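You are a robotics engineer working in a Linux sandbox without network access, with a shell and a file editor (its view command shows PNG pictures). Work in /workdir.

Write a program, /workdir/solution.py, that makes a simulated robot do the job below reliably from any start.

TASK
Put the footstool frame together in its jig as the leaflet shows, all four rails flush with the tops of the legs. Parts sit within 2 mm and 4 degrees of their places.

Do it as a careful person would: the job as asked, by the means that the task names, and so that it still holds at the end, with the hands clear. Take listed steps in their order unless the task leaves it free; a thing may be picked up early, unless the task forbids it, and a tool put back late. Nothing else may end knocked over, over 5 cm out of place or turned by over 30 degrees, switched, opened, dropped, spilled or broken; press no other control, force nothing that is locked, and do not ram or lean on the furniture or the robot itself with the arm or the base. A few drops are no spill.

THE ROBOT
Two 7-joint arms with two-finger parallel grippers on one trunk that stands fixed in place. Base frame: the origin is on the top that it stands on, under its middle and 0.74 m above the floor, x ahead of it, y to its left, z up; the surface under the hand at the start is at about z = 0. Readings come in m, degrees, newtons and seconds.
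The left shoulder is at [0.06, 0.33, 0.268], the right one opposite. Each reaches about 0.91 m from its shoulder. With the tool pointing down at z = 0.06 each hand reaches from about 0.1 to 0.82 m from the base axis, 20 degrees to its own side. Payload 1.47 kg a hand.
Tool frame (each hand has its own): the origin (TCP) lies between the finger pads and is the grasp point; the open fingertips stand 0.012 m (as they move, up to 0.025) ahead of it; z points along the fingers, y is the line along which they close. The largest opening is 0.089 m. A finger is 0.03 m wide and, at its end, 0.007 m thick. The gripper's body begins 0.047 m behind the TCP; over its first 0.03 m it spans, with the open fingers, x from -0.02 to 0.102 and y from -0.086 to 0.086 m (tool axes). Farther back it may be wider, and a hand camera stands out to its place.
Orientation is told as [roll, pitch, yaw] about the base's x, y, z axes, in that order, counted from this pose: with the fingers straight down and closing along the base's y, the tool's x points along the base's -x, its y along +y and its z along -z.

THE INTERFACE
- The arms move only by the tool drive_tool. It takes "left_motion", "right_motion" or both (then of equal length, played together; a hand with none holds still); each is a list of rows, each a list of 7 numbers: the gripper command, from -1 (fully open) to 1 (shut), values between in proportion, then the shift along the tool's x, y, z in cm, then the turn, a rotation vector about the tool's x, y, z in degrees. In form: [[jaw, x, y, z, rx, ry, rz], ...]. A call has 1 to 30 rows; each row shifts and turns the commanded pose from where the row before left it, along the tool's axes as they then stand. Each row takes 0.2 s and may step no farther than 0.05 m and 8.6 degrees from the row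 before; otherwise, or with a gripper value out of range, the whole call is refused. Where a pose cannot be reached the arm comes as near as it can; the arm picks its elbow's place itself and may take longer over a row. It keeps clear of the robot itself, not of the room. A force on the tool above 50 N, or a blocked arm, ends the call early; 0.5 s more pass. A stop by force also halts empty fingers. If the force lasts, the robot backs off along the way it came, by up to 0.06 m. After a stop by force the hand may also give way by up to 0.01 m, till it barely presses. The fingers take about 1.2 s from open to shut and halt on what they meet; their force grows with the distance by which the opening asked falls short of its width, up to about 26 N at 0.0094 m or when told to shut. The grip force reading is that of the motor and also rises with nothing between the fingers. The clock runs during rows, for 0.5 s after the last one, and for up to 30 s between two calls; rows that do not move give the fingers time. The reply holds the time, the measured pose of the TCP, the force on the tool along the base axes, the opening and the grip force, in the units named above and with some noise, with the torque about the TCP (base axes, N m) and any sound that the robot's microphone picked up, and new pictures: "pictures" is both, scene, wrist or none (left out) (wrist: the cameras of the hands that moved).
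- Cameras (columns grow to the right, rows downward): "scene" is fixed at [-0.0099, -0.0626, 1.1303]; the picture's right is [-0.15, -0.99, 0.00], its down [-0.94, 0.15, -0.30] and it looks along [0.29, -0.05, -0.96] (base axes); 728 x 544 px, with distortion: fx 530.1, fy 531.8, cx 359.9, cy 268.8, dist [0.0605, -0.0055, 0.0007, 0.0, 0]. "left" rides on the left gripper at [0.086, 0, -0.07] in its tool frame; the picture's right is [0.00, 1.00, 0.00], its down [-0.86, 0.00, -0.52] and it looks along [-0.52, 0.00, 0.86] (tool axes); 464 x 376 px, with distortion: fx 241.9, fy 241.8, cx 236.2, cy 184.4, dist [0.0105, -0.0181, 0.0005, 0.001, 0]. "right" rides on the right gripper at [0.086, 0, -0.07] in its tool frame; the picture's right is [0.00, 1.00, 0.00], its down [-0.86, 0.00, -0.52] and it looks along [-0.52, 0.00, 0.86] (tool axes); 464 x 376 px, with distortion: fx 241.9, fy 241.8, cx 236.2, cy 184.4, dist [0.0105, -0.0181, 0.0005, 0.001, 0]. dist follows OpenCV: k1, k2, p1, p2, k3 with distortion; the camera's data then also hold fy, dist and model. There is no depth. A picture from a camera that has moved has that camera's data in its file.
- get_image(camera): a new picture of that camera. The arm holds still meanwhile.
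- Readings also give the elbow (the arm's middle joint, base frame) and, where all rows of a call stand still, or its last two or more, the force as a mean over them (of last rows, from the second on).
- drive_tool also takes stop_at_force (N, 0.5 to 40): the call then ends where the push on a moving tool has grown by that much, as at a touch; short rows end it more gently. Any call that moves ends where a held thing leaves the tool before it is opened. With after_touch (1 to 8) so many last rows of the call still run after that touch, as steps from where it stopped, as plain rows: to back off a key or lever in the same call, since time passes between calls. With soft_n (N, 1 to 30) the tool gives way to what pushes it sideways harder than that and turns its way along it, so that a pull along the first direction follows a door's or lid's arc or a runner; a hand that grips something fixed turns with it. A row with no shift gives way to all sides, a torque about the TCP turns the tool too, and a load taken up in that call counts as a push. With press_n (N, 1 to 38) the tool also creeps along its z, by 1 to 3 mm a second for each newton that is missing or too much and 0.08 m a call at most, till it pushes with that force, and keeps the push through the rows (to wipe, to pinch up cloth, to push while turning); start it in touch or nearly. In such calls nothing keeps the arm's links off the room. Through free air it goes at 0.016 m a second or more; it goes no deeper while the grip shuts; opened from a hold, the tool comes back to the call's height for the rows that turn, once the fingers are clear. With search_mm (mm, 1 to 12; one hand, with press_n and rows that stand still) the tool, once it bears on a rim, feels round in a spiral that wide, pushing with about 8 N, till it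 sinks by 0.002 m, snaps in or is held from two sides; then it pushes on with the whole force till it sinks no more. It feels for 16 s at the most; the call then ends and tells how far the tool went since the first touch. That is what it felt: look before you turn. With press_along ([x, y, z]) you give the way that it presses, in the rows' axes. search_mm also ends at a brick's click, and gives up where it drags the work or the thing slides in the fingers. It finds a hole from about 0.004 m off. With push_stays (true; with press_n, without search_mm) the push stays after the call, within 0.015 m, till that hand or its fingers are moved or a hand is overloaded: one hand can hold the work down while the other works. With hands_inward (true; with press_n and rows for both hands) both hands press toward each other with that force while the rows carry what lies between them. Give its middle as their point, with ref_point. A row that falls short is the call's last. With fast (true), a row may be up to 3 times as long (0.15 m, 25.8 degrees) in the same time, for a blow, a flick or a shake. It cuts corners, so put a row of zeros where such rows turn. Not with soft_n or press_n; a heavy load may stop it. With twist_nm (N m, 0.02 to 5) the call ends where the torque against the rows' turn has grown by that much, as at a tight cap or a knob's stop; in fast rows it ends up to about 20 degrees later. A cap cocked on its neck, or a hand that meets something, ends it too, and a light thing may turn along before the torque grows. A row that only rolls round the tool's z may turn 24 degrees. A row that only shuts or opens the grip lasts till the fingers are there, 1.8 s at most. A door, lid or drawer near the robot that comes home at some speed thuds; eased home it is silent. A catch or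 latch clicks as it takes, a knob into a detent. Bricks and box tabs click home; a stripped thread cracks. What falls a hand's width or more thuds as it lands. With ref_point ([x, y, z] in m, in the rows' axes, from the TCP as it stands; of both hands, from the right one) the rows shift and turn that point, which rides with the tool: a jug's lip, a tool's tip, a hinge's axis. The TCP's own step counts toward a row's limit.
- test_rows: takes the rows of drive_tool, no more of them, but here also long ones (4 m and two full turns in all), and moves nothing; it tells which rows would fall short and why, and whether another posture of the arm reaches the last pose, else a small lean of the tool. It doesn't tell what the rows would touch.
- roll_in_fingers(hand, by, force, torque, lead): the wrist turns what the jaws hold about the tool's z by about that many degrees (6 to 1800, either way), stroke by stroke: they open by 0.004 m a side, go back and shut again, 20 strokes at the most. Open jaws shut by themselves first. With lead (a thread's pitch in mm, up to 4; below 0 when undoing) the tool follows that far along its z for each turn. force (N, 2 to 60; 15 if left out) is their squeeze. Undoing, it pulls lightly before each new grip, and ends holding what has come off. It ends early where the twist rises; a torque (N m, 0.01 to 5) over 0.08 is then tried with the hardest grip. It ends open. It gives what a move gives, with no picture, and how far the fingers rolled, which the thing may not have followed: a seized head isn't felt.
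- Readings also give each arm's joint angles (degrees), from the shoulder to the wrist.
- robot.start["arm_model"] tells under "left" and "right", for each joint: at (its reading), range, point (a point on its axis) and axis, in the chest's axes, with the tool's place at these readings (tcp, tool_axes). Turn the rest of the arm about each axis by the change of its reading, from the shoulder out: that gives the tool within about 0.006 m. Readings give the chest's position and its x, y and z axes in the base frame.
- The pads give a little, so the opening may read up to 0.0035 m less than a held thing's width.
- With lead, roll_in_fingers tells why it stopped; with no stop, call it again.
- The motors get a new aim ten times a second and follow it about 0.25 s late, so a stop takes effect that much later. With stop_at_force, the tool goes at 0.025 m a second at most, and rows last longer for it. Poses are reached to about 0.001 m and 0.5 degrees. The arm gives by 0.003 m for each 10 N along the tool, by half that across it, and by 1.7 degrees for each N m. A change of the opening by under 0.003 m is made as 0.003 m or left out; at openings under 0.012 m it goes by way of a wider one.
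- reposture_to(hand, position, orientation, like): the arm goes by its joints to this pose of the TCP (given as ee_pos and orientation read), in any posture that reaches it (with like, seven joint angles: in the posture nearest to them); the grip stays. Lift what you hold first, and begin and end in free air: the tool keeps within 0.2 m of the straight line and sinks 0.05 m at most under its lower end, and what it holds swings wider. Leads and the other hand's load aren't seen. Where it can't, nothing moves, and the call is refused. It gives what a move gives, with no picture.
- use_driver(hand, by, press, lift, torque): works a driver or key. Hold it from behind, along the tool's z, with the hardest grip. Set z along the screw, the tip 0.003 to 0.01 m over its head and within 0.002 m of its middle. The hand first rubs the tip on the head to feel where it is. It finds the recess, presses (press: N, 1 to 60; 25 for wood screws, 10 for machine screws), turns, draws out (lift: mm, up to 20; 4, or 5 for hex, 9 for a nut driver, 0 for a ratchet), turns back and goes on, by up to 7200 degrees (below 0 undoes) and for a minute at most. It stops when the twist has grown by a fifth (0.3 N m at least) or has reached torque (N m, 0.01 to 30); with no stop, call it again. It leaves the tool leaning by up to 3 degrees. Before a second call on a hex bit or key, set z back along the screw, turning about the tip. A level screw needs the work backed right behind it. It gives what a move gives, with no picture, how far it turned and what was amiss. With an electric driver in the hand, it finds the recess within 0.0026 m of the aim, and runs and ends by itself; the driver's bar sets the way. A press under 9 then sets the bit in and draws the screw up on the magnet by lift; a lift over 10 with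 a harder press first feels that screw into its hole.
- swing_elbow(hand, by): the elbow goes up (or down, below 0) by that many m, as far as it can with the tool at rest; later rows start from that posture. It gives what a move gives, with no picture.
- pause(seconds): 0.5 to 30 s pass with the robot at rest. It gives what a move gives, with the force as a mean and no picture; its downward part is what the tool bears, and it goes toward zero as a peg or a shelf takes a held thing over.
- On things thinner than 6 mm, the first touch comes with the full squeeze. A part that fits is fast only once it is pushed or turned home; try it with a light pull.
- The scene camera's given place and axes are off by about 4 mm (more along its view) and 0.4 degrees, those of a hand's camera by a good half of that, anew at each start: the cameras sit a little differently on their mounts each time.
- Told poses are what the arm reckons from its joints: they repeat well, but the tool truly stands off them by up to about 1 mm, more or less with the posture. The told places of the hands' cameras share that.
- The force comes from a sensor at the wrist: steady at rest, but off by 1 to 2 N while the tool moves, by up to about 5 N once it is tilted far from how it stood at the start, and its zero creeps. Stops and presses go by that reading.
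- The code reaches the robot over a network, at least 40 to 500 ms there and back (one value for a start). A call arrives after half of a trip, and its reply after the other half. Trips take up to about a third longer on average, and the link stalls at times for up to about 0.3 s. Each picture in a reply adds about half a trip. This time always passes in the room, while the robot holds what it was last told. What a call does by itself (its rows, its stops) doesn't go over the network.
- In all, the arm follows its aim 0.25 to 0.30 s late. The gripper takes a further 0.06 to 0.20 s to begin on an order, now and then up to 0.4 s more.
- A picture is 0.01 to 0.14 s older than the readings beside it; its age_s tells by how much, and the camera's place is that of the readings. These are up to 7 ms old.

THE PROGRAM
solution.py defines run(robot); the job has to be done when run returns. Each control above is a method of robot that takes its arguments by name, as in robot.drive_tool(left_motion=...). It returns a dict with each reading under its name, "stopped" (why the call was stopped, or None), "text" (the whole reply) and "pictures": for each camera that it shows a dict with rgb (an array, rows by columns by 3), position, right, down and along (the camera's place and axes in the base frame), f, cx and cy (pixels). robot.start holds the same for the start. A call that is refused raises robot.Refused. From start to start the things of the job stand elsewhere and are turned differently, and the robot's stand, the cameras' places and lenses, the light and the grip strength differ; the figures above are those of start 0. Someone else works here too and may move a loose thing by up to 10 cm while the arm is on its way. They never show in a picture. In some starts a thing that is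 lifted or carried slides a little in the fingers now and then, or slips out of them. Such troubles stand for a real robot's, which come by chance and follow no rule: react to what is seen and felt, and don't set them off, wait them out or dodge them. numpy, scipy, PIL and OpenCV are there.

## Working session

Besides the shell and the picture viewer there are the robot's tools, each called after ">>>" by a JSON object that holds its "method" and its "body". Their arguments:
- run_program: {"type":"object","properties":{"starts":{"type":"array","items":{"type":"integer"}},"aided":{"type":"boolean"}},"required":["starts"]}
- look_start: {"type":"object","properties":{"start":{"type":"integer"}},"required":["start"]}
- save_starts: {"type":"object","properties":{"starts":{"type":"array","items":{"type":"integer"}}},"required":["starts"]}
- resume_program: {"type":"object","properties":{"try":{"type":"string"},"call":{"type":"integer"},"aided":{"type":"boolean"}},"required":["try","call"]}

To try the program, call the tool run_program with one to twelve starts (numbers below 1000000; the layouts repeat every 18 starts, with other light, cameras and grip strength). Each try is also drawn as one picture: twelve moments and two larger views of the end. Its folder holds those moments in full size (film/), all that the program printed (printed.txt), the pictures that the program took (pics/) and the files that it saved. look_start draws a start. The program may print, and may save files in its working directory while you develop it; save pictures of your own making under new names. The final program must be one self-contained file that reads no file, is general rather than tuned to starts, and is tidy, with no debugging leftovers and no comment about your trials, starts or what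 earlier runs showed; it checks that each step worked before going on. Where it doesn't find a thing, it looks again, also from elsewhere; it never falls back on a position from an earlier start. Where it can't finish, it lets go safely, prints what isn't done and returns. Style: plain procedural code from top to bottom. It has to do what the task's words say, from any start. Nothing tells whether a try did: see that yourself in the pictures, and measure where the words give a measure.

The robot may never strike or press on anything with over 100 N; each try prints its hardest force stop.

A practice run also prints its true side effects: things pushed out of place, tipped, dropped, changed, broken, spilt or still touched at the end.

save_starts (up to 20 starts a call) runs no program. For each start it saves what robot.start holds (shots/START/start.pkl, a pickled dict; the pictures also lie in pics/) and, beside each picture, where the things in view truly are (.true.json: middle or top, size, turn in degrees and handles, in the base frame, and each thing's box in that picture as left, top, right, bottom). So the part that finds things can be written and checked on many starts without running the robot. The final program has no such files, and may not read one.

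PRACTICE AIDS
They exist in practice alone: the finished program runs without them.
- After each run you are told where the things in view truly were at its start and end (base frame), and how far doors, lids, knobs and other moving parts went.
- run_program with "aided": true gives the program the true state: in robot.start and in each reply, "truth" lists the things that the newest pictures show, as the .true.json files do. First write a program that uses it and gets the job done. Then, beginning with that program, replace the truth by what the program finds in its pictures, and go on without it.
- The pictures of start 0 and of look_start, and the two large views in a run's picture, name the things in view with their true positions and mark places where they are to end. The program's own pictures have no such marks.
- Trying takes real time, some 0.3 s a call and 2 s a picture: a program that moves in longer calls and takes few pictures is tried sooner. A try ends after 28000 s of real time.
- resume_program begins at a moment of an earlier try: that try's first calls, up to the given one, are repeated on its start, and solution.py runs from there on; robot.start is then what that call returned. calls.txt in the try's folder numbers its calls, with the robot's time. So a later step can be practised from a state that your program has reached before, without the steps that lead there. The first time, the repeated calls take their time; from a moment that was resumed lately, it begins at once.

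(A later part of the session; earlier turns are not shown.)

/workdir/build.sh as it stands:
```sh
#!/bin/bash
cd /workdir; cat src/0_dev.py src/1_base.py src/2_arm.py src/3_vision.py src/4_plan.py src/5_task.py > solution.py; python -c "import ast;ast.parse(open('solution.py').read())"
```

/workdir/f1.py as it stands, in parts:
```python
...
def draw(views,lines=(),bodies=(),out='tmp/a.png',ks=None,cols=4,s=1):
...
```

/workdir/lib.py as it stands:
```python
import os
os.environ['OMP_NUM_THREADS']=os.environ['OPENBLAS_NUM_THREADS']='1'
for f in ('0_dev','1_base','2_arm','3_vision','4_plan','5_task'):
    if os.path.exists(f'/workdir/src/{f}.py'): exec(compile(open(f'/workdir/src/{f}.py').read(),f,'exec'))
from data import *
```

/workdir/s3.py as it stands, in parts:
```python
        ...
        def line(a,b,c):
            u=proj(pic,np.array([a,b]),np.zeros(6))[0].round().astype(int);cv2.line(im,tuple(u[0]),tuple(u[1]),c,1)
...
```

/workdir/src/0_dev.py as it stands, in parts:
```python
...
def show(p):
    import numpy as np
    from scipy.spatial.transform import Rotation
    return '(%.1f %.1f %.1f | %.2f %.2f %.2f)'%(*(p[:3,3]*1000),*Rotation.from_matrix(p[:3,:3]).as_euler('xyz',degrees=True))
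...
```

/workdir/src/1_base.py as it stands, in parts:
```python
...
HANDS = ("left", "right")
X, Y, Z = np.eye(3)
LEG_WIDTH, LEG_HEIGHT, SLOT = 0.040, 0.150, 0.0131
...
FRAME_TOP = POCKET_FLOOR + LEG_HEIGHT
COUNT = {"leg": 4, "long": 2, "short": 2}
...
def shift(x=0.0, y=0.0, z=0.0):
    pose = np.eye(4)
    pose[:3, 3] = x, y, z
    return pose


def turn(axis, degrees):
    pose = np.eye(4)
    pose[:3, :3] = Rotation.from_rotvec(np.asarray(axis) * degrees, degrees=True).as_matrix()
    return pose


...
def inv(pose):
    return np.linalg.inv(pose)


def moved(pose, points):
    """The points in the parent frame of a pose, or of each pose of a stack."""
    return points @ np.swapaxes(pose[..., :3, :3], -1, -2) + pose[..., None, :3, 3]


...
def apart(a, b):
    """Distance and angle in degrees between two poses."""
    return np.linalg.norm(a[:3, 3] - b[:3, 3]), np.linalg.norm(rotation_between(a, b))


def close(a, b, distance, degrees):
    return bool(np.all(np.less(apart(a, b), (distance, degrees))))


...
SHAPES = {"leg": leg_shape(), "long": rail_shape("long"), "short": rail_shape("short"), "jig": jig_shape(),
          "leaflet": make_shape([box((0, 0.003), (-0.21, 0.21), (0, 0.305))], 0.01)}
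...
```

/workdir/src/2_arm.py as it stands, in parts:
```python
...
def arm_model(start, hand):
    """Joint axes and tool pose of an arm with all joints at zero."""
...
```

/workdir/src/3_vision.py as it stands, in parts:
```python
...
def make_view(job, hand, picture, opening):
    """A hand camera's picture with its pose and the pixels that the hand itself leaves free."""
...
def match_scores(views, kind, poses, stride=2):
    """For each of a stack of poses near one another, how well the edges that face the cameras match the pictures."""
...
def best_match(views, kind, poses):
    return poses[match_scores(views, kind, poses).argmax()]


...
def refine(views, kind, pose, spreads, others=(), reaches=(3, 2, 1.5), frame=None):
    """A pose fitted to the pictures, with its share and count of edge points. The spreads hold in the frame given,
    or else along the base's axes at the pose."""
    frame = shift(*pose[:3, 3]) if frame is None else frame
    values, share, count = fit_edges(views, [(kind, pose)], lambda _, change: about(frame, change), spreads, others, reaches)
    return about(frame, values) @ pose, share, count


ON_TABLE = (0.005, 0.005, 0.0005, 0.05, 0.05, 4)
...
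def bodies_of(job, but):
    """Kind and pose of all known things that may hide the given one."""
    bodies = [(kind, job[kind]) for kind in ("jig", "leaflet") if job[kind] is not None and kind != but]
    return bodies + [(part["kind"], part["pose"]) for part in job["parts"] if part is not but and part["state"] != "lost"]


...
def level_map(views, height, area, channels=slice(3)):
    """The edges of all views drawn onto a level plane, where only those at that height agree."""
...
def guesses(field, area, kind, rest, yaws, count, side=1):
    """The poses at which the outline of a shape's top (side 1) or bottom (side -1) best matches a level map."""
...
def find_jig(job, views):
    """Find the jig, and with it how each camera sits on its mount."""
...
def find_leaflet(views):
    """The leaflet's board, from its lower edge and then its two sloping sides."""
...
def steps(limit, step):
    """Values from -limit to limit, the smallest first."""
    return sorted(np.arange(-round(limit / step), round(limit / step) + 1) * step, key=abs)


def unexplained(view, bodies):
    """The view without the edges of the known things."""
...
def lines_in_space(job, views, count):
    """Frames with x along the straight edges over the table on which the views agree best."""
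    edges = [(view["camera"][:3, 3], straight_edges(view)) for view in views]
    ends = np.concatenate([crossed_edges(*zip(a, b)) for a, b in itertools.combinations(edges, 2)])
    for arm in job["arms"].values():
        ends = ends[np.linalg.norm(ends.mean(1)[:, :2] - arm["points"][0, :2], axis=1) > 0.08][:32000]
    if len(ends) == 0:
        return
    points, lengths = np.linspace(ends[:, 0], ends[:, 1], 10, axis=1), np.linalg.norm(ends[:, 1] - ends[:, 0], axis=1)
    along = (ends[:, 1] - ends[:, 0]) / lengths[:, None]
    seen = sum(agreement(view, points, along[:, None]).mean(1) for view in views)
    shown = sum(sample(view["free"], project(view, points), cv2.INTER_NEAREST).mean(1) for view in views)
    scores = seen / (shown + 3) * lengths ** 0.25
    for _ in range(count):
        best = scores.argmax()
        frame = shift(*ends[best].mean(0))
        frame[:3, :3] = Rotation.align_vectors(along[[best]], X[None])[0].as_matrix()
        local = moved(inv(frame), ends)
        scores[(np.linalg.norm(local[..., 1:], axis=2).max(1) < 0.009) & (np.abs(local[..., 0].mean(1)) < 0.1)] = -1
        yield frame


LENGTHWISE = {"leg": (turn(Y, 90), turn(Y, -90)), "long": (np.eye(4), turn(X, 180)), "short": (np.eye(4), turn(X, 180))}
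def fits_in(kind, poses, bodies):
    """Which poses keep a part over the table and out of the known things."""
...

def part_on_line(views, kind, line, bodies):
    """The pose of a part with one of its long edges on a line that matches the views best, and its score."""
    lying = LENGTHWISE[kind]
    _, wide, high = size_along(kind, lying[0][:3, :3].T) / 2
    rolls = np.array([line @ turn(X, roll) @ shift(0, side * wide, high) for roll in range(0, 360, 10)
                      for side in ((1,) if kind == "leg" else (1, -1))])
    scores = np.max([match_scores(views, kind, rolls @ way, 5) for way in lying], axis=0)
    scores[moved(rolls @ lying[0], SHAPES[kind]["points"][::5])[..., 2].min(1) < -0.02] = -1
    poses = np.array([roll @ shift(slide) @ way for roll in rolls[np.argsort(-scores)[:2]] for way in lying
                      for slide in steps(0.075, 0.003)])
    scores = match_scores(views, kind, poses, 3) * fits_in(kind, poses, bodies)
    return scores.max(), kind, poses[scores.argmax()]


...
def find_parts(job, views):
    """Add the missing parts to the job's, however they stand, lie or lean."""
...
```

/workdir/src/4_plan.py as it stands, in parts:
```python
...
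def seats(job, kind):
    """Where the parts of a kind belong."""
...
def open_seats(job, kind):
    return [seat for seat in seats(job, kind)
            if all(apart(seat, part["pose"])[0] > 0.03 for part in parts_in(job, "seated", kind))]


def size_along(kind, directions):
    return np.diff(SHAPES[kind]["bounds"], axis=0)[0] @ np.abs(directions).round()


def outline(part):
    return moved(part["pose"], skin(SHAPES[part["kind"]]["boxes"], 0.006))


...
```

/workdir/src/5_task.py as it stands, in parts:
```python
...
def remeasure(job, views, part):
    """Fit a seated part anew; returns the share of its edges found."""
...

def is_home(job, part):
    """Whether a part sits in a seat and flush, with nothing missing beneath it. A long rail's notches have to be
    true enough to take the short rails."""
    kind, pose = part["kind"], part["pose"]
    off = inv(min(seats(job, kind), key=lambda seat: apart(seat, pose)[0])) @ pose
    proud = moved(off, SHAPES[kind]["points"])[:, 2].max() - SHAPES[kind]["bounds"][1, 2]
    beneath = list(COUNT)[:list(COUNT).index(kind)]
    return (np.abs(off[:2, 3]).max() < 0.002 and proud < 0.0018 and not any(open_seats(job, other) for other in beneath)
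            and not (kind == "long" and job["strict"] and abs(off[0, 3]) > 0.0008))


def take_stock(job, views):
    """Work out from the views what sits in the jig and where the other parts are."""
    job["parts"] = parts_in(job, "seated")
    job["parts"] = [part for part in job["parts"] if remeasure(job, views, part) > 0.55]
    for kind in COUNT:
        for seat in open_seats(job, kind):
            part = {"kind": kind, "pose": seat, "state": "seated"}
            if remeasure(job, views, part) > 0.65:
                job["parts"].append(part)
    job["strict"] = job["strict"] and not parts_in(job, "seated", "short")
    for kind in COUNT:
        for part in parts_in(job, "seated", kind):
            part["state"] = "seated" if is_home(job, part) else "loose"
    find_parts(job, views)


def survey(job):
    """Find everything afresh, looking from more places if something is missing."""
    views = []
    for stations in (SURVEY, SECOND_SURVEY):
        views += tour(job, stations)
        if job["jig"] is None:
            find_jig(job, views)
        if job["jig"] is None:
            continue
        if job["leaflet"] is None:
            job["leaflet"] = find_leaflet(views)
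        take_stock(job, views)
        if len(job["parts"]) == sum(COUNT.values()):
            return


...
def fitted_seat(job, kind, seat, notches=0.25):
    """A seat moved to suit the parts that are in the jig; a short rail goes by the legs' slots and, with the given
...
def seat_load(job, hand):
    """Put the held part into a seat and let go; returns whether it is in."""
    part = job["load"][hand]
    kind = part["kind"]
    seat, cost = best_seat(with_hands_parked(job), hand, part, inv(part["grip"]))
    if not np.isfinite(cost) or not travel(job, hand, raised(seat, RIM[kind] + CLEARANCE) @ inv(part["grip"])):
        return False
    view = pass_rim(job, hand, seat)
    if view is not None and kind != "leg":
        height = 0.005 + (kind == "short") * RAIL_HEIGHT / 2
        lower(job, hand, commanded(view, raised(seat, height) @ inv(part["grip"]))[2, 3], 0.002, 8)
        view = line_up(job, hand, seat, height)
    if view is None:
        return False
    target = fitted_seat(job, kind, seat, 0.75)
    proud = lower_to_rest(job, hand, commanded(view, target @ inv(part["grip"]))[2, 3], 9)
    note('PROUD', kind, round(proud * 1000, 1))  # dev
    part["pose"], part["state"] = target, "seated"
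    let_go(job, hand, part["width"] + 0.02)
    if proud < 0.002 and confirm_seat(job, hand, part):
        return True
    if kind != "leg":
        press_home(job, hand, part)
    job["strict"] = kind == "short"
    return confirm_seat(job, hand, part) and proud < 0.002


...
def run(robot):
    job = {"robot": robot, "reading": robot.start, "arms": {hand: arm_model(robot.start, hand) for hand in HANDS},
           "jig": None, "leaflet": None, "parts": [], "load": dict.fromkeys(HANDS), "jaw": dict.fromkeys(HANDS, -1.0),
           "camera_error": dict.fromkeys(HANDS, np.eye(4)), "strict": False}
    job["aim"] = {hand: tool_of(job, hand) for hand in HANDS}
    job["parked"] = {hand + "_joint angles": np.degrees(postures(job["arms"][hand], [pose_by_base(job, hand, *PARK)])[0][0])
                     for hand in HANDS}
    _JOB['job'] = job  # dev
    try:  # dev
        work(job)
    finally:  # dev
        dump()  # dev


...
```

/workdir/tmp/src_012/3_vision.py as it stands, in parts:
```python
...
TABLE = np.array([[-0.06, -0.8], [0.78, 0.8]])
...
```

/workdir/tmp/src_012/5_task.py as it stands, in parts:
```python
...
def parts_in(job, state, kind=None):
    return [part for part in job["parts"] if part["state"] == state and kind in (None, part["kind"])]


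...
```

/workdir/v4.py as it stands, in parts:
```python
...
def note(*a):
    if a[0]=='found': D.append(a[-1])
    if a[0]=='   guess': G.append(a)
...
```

```bash
cd /workdir && cat > v6.py <<'EOF'
exec(open('f1.py').read().split("if __name__")[0])
r=RUNS[int(sys.argv[1])];st=pickle.load(open(f'shots/{num(r)%18}/start.pkl','rb'))
job={'camera_error':{h:np.eye(4) for h in HANDS},'jig':None,'leaflet':None,'parts':[],'arms':{h:arm_model(st,h) for h in HANDS}}
L=log(r);views=[make_view(job,h,p,op) for i,(h,p,t,op) in enumerate(L) if i%7<6]
find_jig(job,views);job['leaflet']=find_leaflet(views);find_parts(job,views)
rest=[unexplained(v,bodies_of(job,None)) for v in views]
draw(views,[(f[:3,3],f[:3,0],0,0.1) for f in lines_in_space(job,rest,24)],[(p['kind'],p['pose']) for p in job['parts']])
EOF
python v6.py 2 | tail -32
```

```text
[0|19]    guess leg 123.2 (148.8 -75.2 76.1 | 0.46 -0.19 129.84) -> (148.9 -77.1 75.5 | -0.00 0.00 134.67) 0.68
[0|20]    guess leg 120.8 (150.9 -75.8 71.5 | -3.74 0.50 137.50) -> (148.9 -77.1 75.5 | -0.00 0.00 134.66) 0.68
[0|20]    guess leg 113.2 (451.5 192.1 74.9 | 0.28 -0.02 90.02) -> (453.9 191.9 75.3 | -0.00 -0.00 87.58) 0.68
[0|20]    guess leg 86.6 (146.1 -78.8 73.4 | 0.45 1.48 -129.14) -> (148.9 -77.1 75.5 | 0.00 0.00 -135.34) 0.68
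[0|20]    guess leg 53.4 (159.7 -63.5 81.6 | 14.26 0.29 -51.67) -> (156.5 -66.7 77.1 | 10.23 1.42 -44.51) 0.42
[0|21]    guess leg 45.7 (163.7 -64.2 76.6 | 6.96 0.72 -66.72) -> (163.6 -63.7 77.1 | 9.70 0.23 -63.75) 0.24
[0|21]    guess leg 45.0 (447.1 213.1 83.9 | -5.64 12.52 82.95) -> (448.1 207.4 73.2 | -5.91 12.78 85.86) 0.26
[0|21]    guess short 36.6 (447.0 239.5 127.2 | -83.89 -76.29 107.46) -> (448.8 233.4 110.8 | -81.68 -77.26 111.10) 0.19
[0|21]    guess leg 35.9 (448.9 477.2 63.9 | 121.45 34.45 116.31) -> (449.3 476.1 66.5 | 123.83 30.88 117.16) 0.2
[0|21]    guess short 22.8 (483.1 469.3 56.2 | -141.19 -25.48 -172.78) -> (500.9 470.1 51.4 | -139.46 -24.25 -173.21) 0.15
[0|21]    guess leg 32.4 (456.6 476.1 67.6 | 117.86 -45.94 65.73) -> (463.2 475.3 68.2 | 117.05 -48.89 65.19) 0.14
[0|21]    guess short 21.7 (433.6 461.1 49.6 | -59.45 -18.96 176.53) -> (433.1 460.6 47.8 | -57.39 -18.97 176.66) 0.14
[0|21] found leg (148.9 -77.1 75.5 | 0.00 0.00 -135.34) 0.68
[0|21] found leg (453.9 191.9 75.3 | -0.00 -0.00 87.58) 0.68
[0|24]    guess leg 37.7 (445.7 500.1 119.2 | -120.39 45.10 -116.42) -> (445.7 501.3 119.7 | -118.21 47.59 -114.18) 0.18
[0|24]    guess short 21.8 (484.0 505.2 117.4 | -49.32 -20.92 176.14) -> (477.4 506.4 120.5 | -53.24 -18.48 176.61) 0.21
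[0|25]    guess leg 35.9 (448.9 477.2 63.9 | 121.45 34.45 116.31) -> (449.3 476.1 66.5 | 123.83 30.88 117.16) 0.2
[0|25]    guess short 22.8 (483.1 469.3 56.2 | -141.19 -25.48 -172.78) -> (500.9 470.1 51.4 | -139.46 -24.25 -173.21) 0.15
[0|25]    guess leg 33.0 (478.7 551.1 61.6 | 90.02 -50.00 61.90) -> (481.1 552.5 55.3 | 90.84 -50.98 61.35) 0.16
[0|25]    guess short 18.7 (515.1 555.6 46.4 | 140.00 0.01 -28.08) -> (511.7 558.0 46.3 | 143.11 -0.09 -28.23) 0.16
[0|25]    guess leg 32.4 (456.6 476.1 67.6 | 117.86 -45.94 65.73) -> (463.2 475.3 68.2 | 117.05 -48.89 65.19) 0.14
[0|25]    guess short 21.7 (433.6 461.1 49.6 | -59.45 -18.96 176.53) -> (433.1 460.6 47.8 | -57.39 -18.97 176.66) 0.14
[0|25]    guess leg 31.9 (107.6 -13.9 166.7 | -165.23 -13.69 84.93) -> (111.0 -16.5 180.8 | -165.67 -12.27 82.80) 0.19
[0|25]    guess short 24.2 (104.1 2.7 159.2 | 136.30 69.97 133.01) -> (102.7 2.7 158.6 | 134.66 69.17 134.06) 0.13
[0|25]    guess leg 31.7 (477.2 562.9 76.3 | 90.33 -21.26 62.41) -> (498.6 557.7 71.6 | 90.02 -23.83 62.43) 0.28
[0|25]    guess short 29.0 (530.1 521.6 69.0 | -21.26 -0.31 152.53) -> (534.2 521.2 64.7 | -19.87 -0.19 151.84) 0.35
[0|26]    guess leg 31.5 (464.8 534.7 81.8 | 89.82 -50.03 61.97) -> (457.1 535.6 98.1 | 90.56 -53.75 61.46) 0.21
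[0|26]    guess short 21.3 (492.7 548.6 65.6 | 10.03 -0.12 -28.17) -> (501.6 547.6 60.5 | 19.76 2.17 -27.84) 0.29
[0|26]    guess leg 31.0 (473.9 528.2 91.3 | 90.86 -49.86 61.28) -> (457.4 535.4 98.3 | 91.16 -53.77 61.11) 0.22
[0|26]    guess short 20.4 (366.6 614.2 76.3 | 9.86 0.56 -28.06) -> (345.1 625.3 81.6 | 9.59 1.04 -27.65) 0.33
[0|26]    guess leg 30.5 (457.9 536.8 90.2 | 91.44 -59.81 60.92) -> (474.0 527.5 94.6 | 90.41 -64.90 61.55) 0.24
[0|26]    guess short 21.5 (503.7 540.3 78.2 | 9.82 0.72 -27.84) -> (503.2 542.1 79.0 | 10.36 -0.13 -28.16) 0.3
```

View /workdir/tmp/a.png

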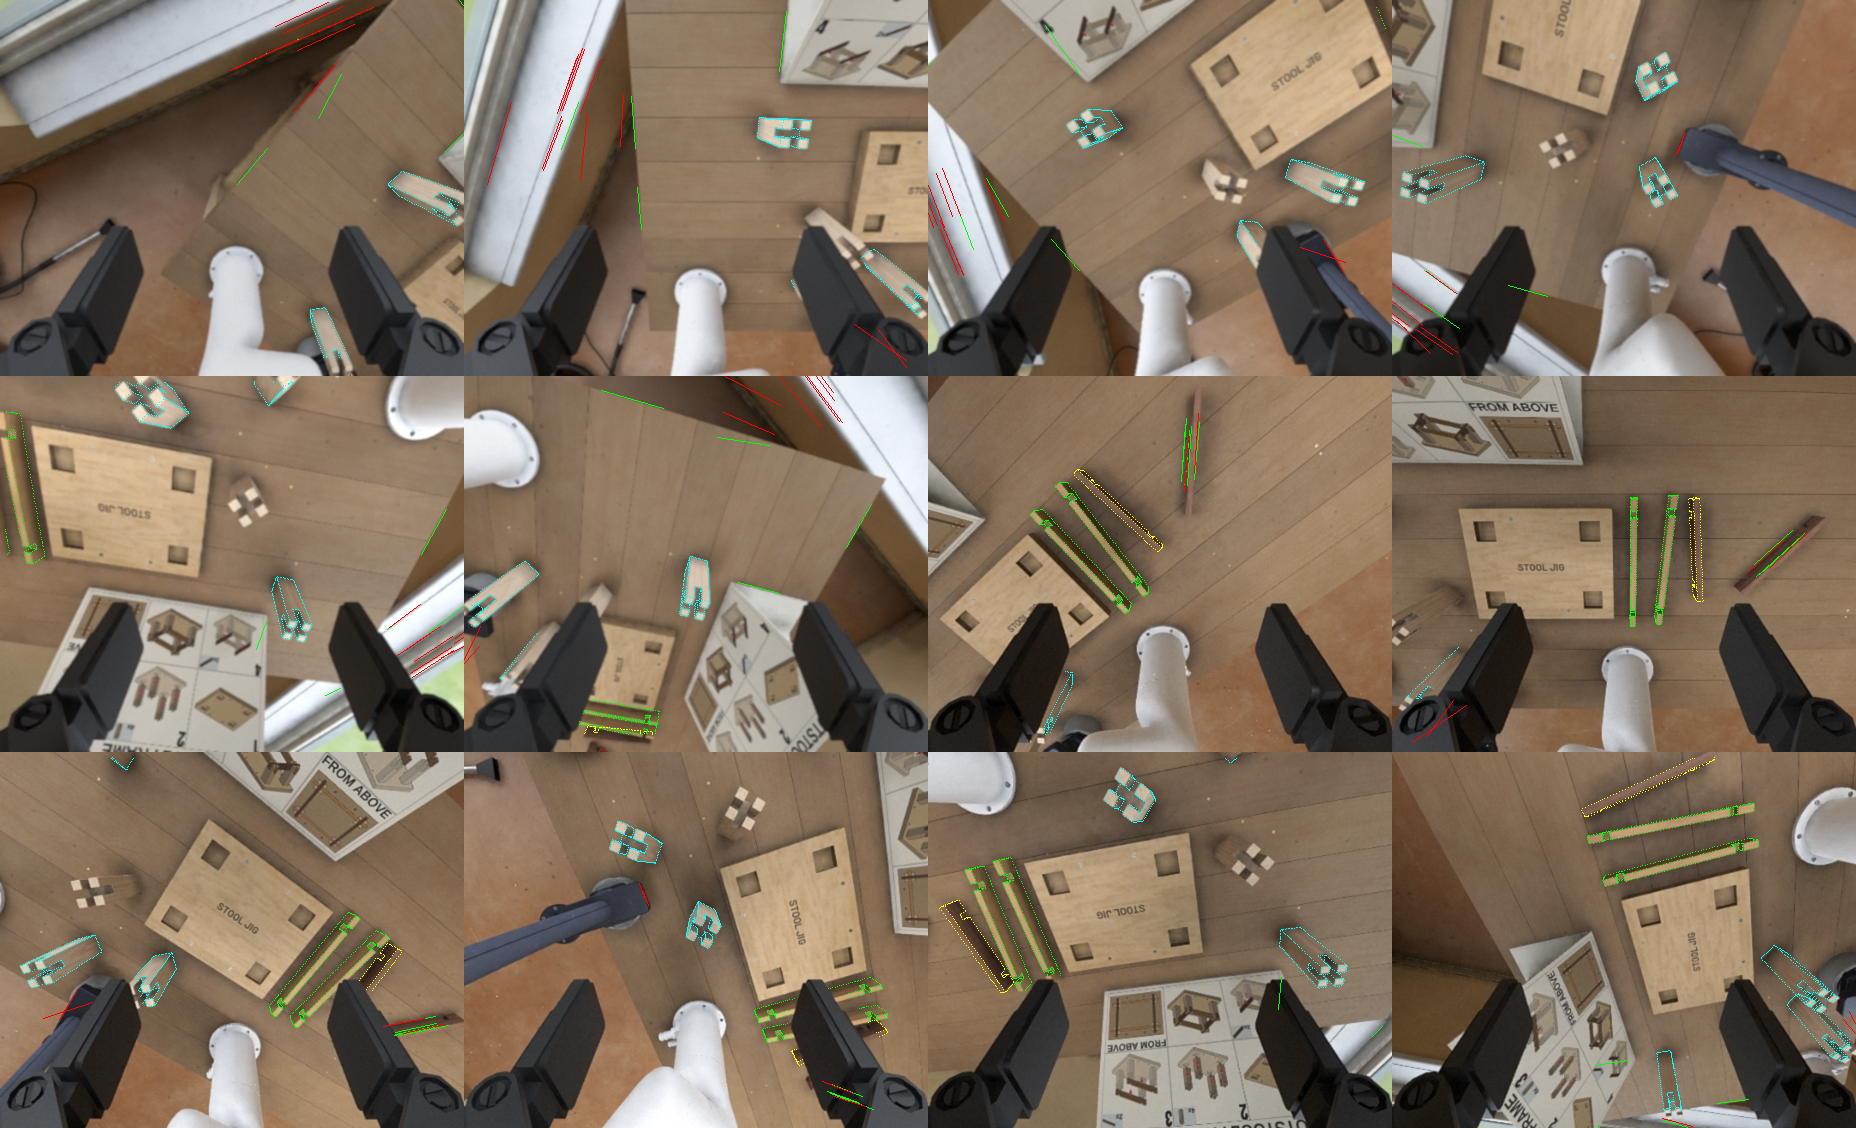

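```bash
cd /workdir && python - <<'EOF'
s=open('src/3_vision.py').read()
s=s.replace('''    for arm in job["arms"].values():
        ends = ends[np.linalg.norm(ends.mean(1)[:, :2] - arm["points"][0, :2], axis=1) > 0.08][:32000]
''','''    ends = ends[np.abs(ends[..., 1] - job["jig"][1, 3] + 0.08).max(1) < 0.69]
    for arm in job["arms"].values():
        ends = ends[np.linalg.norm(ends.mean(1)[:, :2] - arm["points"][0, :2], axis=1) > 0.08][:32000]
''')
a=s.index('def part_on_line(')
s=s[:a]+'''def parts_on_line(views, kinds, line, bodies):
    """The likely kinds and poses of a part that has one of its long edges on a line."""
    found = []
    for kind in kinds:
        lying = LENGTHWISE[kind]
        _, wide, high = size_along(kind, lying[0][:3, :3].T) / 2
        rolls = np.array([line @ turn(X, roll) @ shift(0, side * wide, high) for roll in range(0, 360, 10)
                          for side in ((1,) if kind == "leg" else (1, -1))])
        scores = np.max([match_scores(views, kind, rolls @ way, 5) for way in lying], axis=0)
        scores[moved(rolls @ lying[0], SHAPES[kind]["points"][::5])[..., 2].min(1) < -0.02] = -1
        poses = np.array([roll @ shift(slide) @ way for roll in rolls[np.argsort(-scores)[:2]] for way in lying
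                          for slide in steps(0.075, 0.003)])
        scores = match_scores(views, kind, poses, 3) * fits_in(kind, poses, bodies)
        found.append((scores.max(), kind, poses[scores.argmax()]))
    return [(kind, pose) for score, kind, pose in found if score > 0.55 * max(1, *(rival[0] for rival in found))]


def best_slide(views, kind, pose):
    """The pose slid along the part, and perhaps turned over, to where it matches best."""
    lying = LENGTHWISE[kind]
    return best_match(views, kind, np.array([pose @ inv(lying[0]) @ shift(slide) @ way
                                             for way in lying for slide in steps(0.021, 0.0015)]))


def settled(views, kind, pose, bodies):
    """A guess at a part's pose fitted to the views, and how well it then shows. If it shows about as well resting
    on the table, it is taken to do so."""
    pose, share, count = refine(views, kind, pose, (0.004, 0.004, 0.004, 4, 4, 4), bodies, (4, 3, 2))
    if share < 0.3:
        return 0.0, kind, pose
    pose, share, count = refine(views, kind, best_slide(views, kind, pose), (0.002, 0.002, 0.002, 2, 2, 2), bodies)
    up = np.eye(3)[np.abs(pose[2, :3]).argmax()]
    up *= np.sign(pose[2, :3] @ up)
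    level = shift(*pose[:2, 3], size_along(kind, up) / 2)
    level[:3, :3] = Rotation.align_vectors(Z[None], (pose[:3, :3] @ up)[None])[0].as_matrix() @ pose[:3, :3]
    if np.linalg.norm(moved(level - pose, SHAPES[kind]["points"]), axis=1).max() < 0.015:
        level = refine(views, kind, level, ON_TABLE, bodies, (5, 3, 2))[0]
        level, level_share, _ = refine(views, kind, level if kind == "leg" else best_slide(views, kind, level), ON_TABLE, bodies)
        if level_share > share - 0.04:
            pose, share = level, level_share
    return share * count / (count + 40), kind, pose


def missing_kinds(job):
    return [kind for kind in COUNT if sum(part["kind"] == kind for part in job["parts"]) < COUNT[kind]]


def find_parts(job, views):
    """Add the missing parts to the job's, however they stand, lie or lean, the plainest first."""
    known = None
    while missing_kinds(job) and known != len(job["parts"]):
        known, bodies = len(job["parts"]), bodies_of(job, None)
        rest = [unexplained(view, bodies) for view in views]
        tries = [guess for line in lines_in_space(job, rest, 24) for guess in parts_on_line(rest, missing_kinds(job), line, bodies)]
        if "leg" in missing_kinds(job):
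            tops = level_map(rest, LEG_HEIGHT, TABLE)
            tries += [("leg", pose) for pose in guesses(tops, TABLE, "leg", shift(z=LEG_HEIGHT / 2), range(0, 90, 6), 8)]
        fits = [settled(views, kind, pose, bodies) for k, (kind, pose) in enumerate(tries)
                if not any(other == kind and close(at, pose, 0.004, 8) for other, at in tries[:k])]
        fits.sort(key=lambda fit: -fit[0])
        for share, kind, pose in fits:
            if share > 0.3: note('   guess', kind, show(pose), round(share, 2))  # dev
            if share > max(0.48, fits[0][0] - 0.15) and kind in missing_kinds(job) and fits_in(kind, pose, bodies_of(job, None)):
                job["parts"].append({"kind": kind, "pose": pose, "state": "loose"})
                note('found', kind, show(pose), round(share, 2))  # dev
'''
open('src/3_vision.py','w').write(s)
EOF
(timeout 560 python v4.py 0 1 2 3 4 5 6 7 8 > tmp/a.txt 2>&1 &  timeout 560 python v4.py 9 10 11 12 13 14 15 16 17 > tmp/b.txt 2>&1; wait); cat tmp/a.txt tmp/b.txt
```

```text
start108 lf 3 |leg 0.76 0.75 0.72 0.72 |long 0.89 0.87 |short 0.87 0.83  22s
6_start1 lf 3 |leg 0.79 0.78 0.75 0.75 |long 0.89 0.87 |short 0.86 0.78  23s
start110 lf 5 |leg 0.73 0.70 0.70 0.68 |long 0.84 0.80 |short 0.82 0.77  27s
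start111 lf 2 |leg 0.84 0.81 0.81[leg175 (106.5 178.4 76.7 | -0.00 0.01 34.43)] 0.80 |long 0.80 0.79 |short 0.79 0.76  21s
start112 lf 4 |leg 0.89 0.85 0.85 0.83 |long 0.88 0.81 |short 0.88 0.87  22s
start113 lf 3 |leg 0.87 0.84 0.84 0.82 |long 0.85 0.83 |short 0.84 0.77  19s
start114 lf 3 |leg 0.84 0.83 0.82 0.81 |long 0.82 0.80 |short 0.87 0.85  16s
start115 lf 3 |leg 0.84 0.83 0.82 0.79 |long 0.83 0.83 |short 0.82 0.79  22s
start116 lf 3 |leg 0.81 0.77 0.76 0.74 |long 0.85 0.84 |short 0.79 0.87  23s
start117 lf 3 |leg 0.74 0.72 0.66[leg133 (181.8 77.7 75.3 | 0.02 0.00 22.49)] 0.62 |long 0.81 0.78 |short 0.75 0.62  24s
start118 lf 3 |leg 0.88 0.85 0.84 0.84 |long 0.87 0.83 |short 0.82 0.80  23s
start119 lf 4 |leg 0.79 0.78 0.78 0.78 |long 0.86 0.84 |short 0.79 0.78  27s
start120 lf 4 |leg 0.83 0.82 0.81 0.71 |long 0.90 0.89 |short 0.85 0.83  38s
start121 lf 3 |leg 0.86 0.85 0.83 0.77 |long 0.91 0.89 |short 0.86 0.86  25s
start122 lf 4 |leg 0.81 0.80 0.78 0.77 |long 0.91 0.90 |short 0.87 0.82  17s
start123 lf 3 |leg 0.86 0.83 0.83 0.79 |long 0.90 0.90 |short 0.84 0.81  26s
start124 lf 2 |leg 0.88 0.86 0.83 0.83 |long 0.86 0.82 |short 0.79 0.77  21s
start125 lf 2 |leg 0.85 0.85 0.84 0.82 |long 0.87 0.87 |short 0.85 0.80  21s
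```

```bash
cd /workdir && python - <<'EOF'
s=open('src/5_task.py').read()
a=s.index('def is_home(');b=s.index('def survey(')
s=s[:a]+'''def is_home(job, part):
    """Whether a part sits in a seat and flush, with nothing missing beneath it. Until a short rail holds it, a long
    rail has to be true enough lengthwise to take one."""
    kind, pose = part["kind"], part["pose"]
    if any(open_seats(job, other) for other in list(COUNT)[:list(COUNT).index(kind)]):
        return False
    seat = min(seats(job, kind), key=lambda seat: apart(seat, pose)[0])
    proud = outline(part)[:, 2].max() - job["jig"][2, 3] - FRAME_TOP
    astray = abs((inv(fitted_seat(job, kind, seat)) @ pose)[0, 3]) > 0.0011
    note('home?', kind, round(apart(seat, pose)[0] * 1000, 1), round(proud * 1000, 1), show(inv(fitted_seat(job, kind, seat)) @ pose))  # dev
    return apart(seat, pose)[0] < 0.0025 and proud < 0.0018 and not (kind == "long" and astray and len(open_seats(job, "short")) == 2)


def take_stock(job, views):
    """Work out from the views what sits in the jig and where the other parts are."""
    job["parts"] = parts_in(job, "seated")
    job["parts"] = [part for part in job["parts"] if remeasure(job, views, part) > 0.6]
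    for kind in COUNT:
        for seat in open_seats(job, kind):
            part = {"kind": kind, "pose": seat, "state": "seated"}
            if remeasure(job, views, part) > 0.65:
                job["parts"].append(part)
    find_parts(job, views)
    for part in parts_in(job, "loose"):
        if any(apart(seat, part["pose"])[0] < 0.003 for seat in open_seats(job, part["kind"])) and part["pose"][2, 2] > 0.99:
            part["state"] = "seated"
    for kind in COUNT:
        for part in parts_in(job, "seated", kind):
            part["state"] = "seated" if is_home(job, part) else "loose"


'''+s[b:]
s=s.replace('''    job["strict"] = kind == "short"
''','')
s=s.replace(''', "strict": False}''','}')
open('src/5_task.py','w').write(s)
EOF
./build.sh
```

```text
(no output)
```

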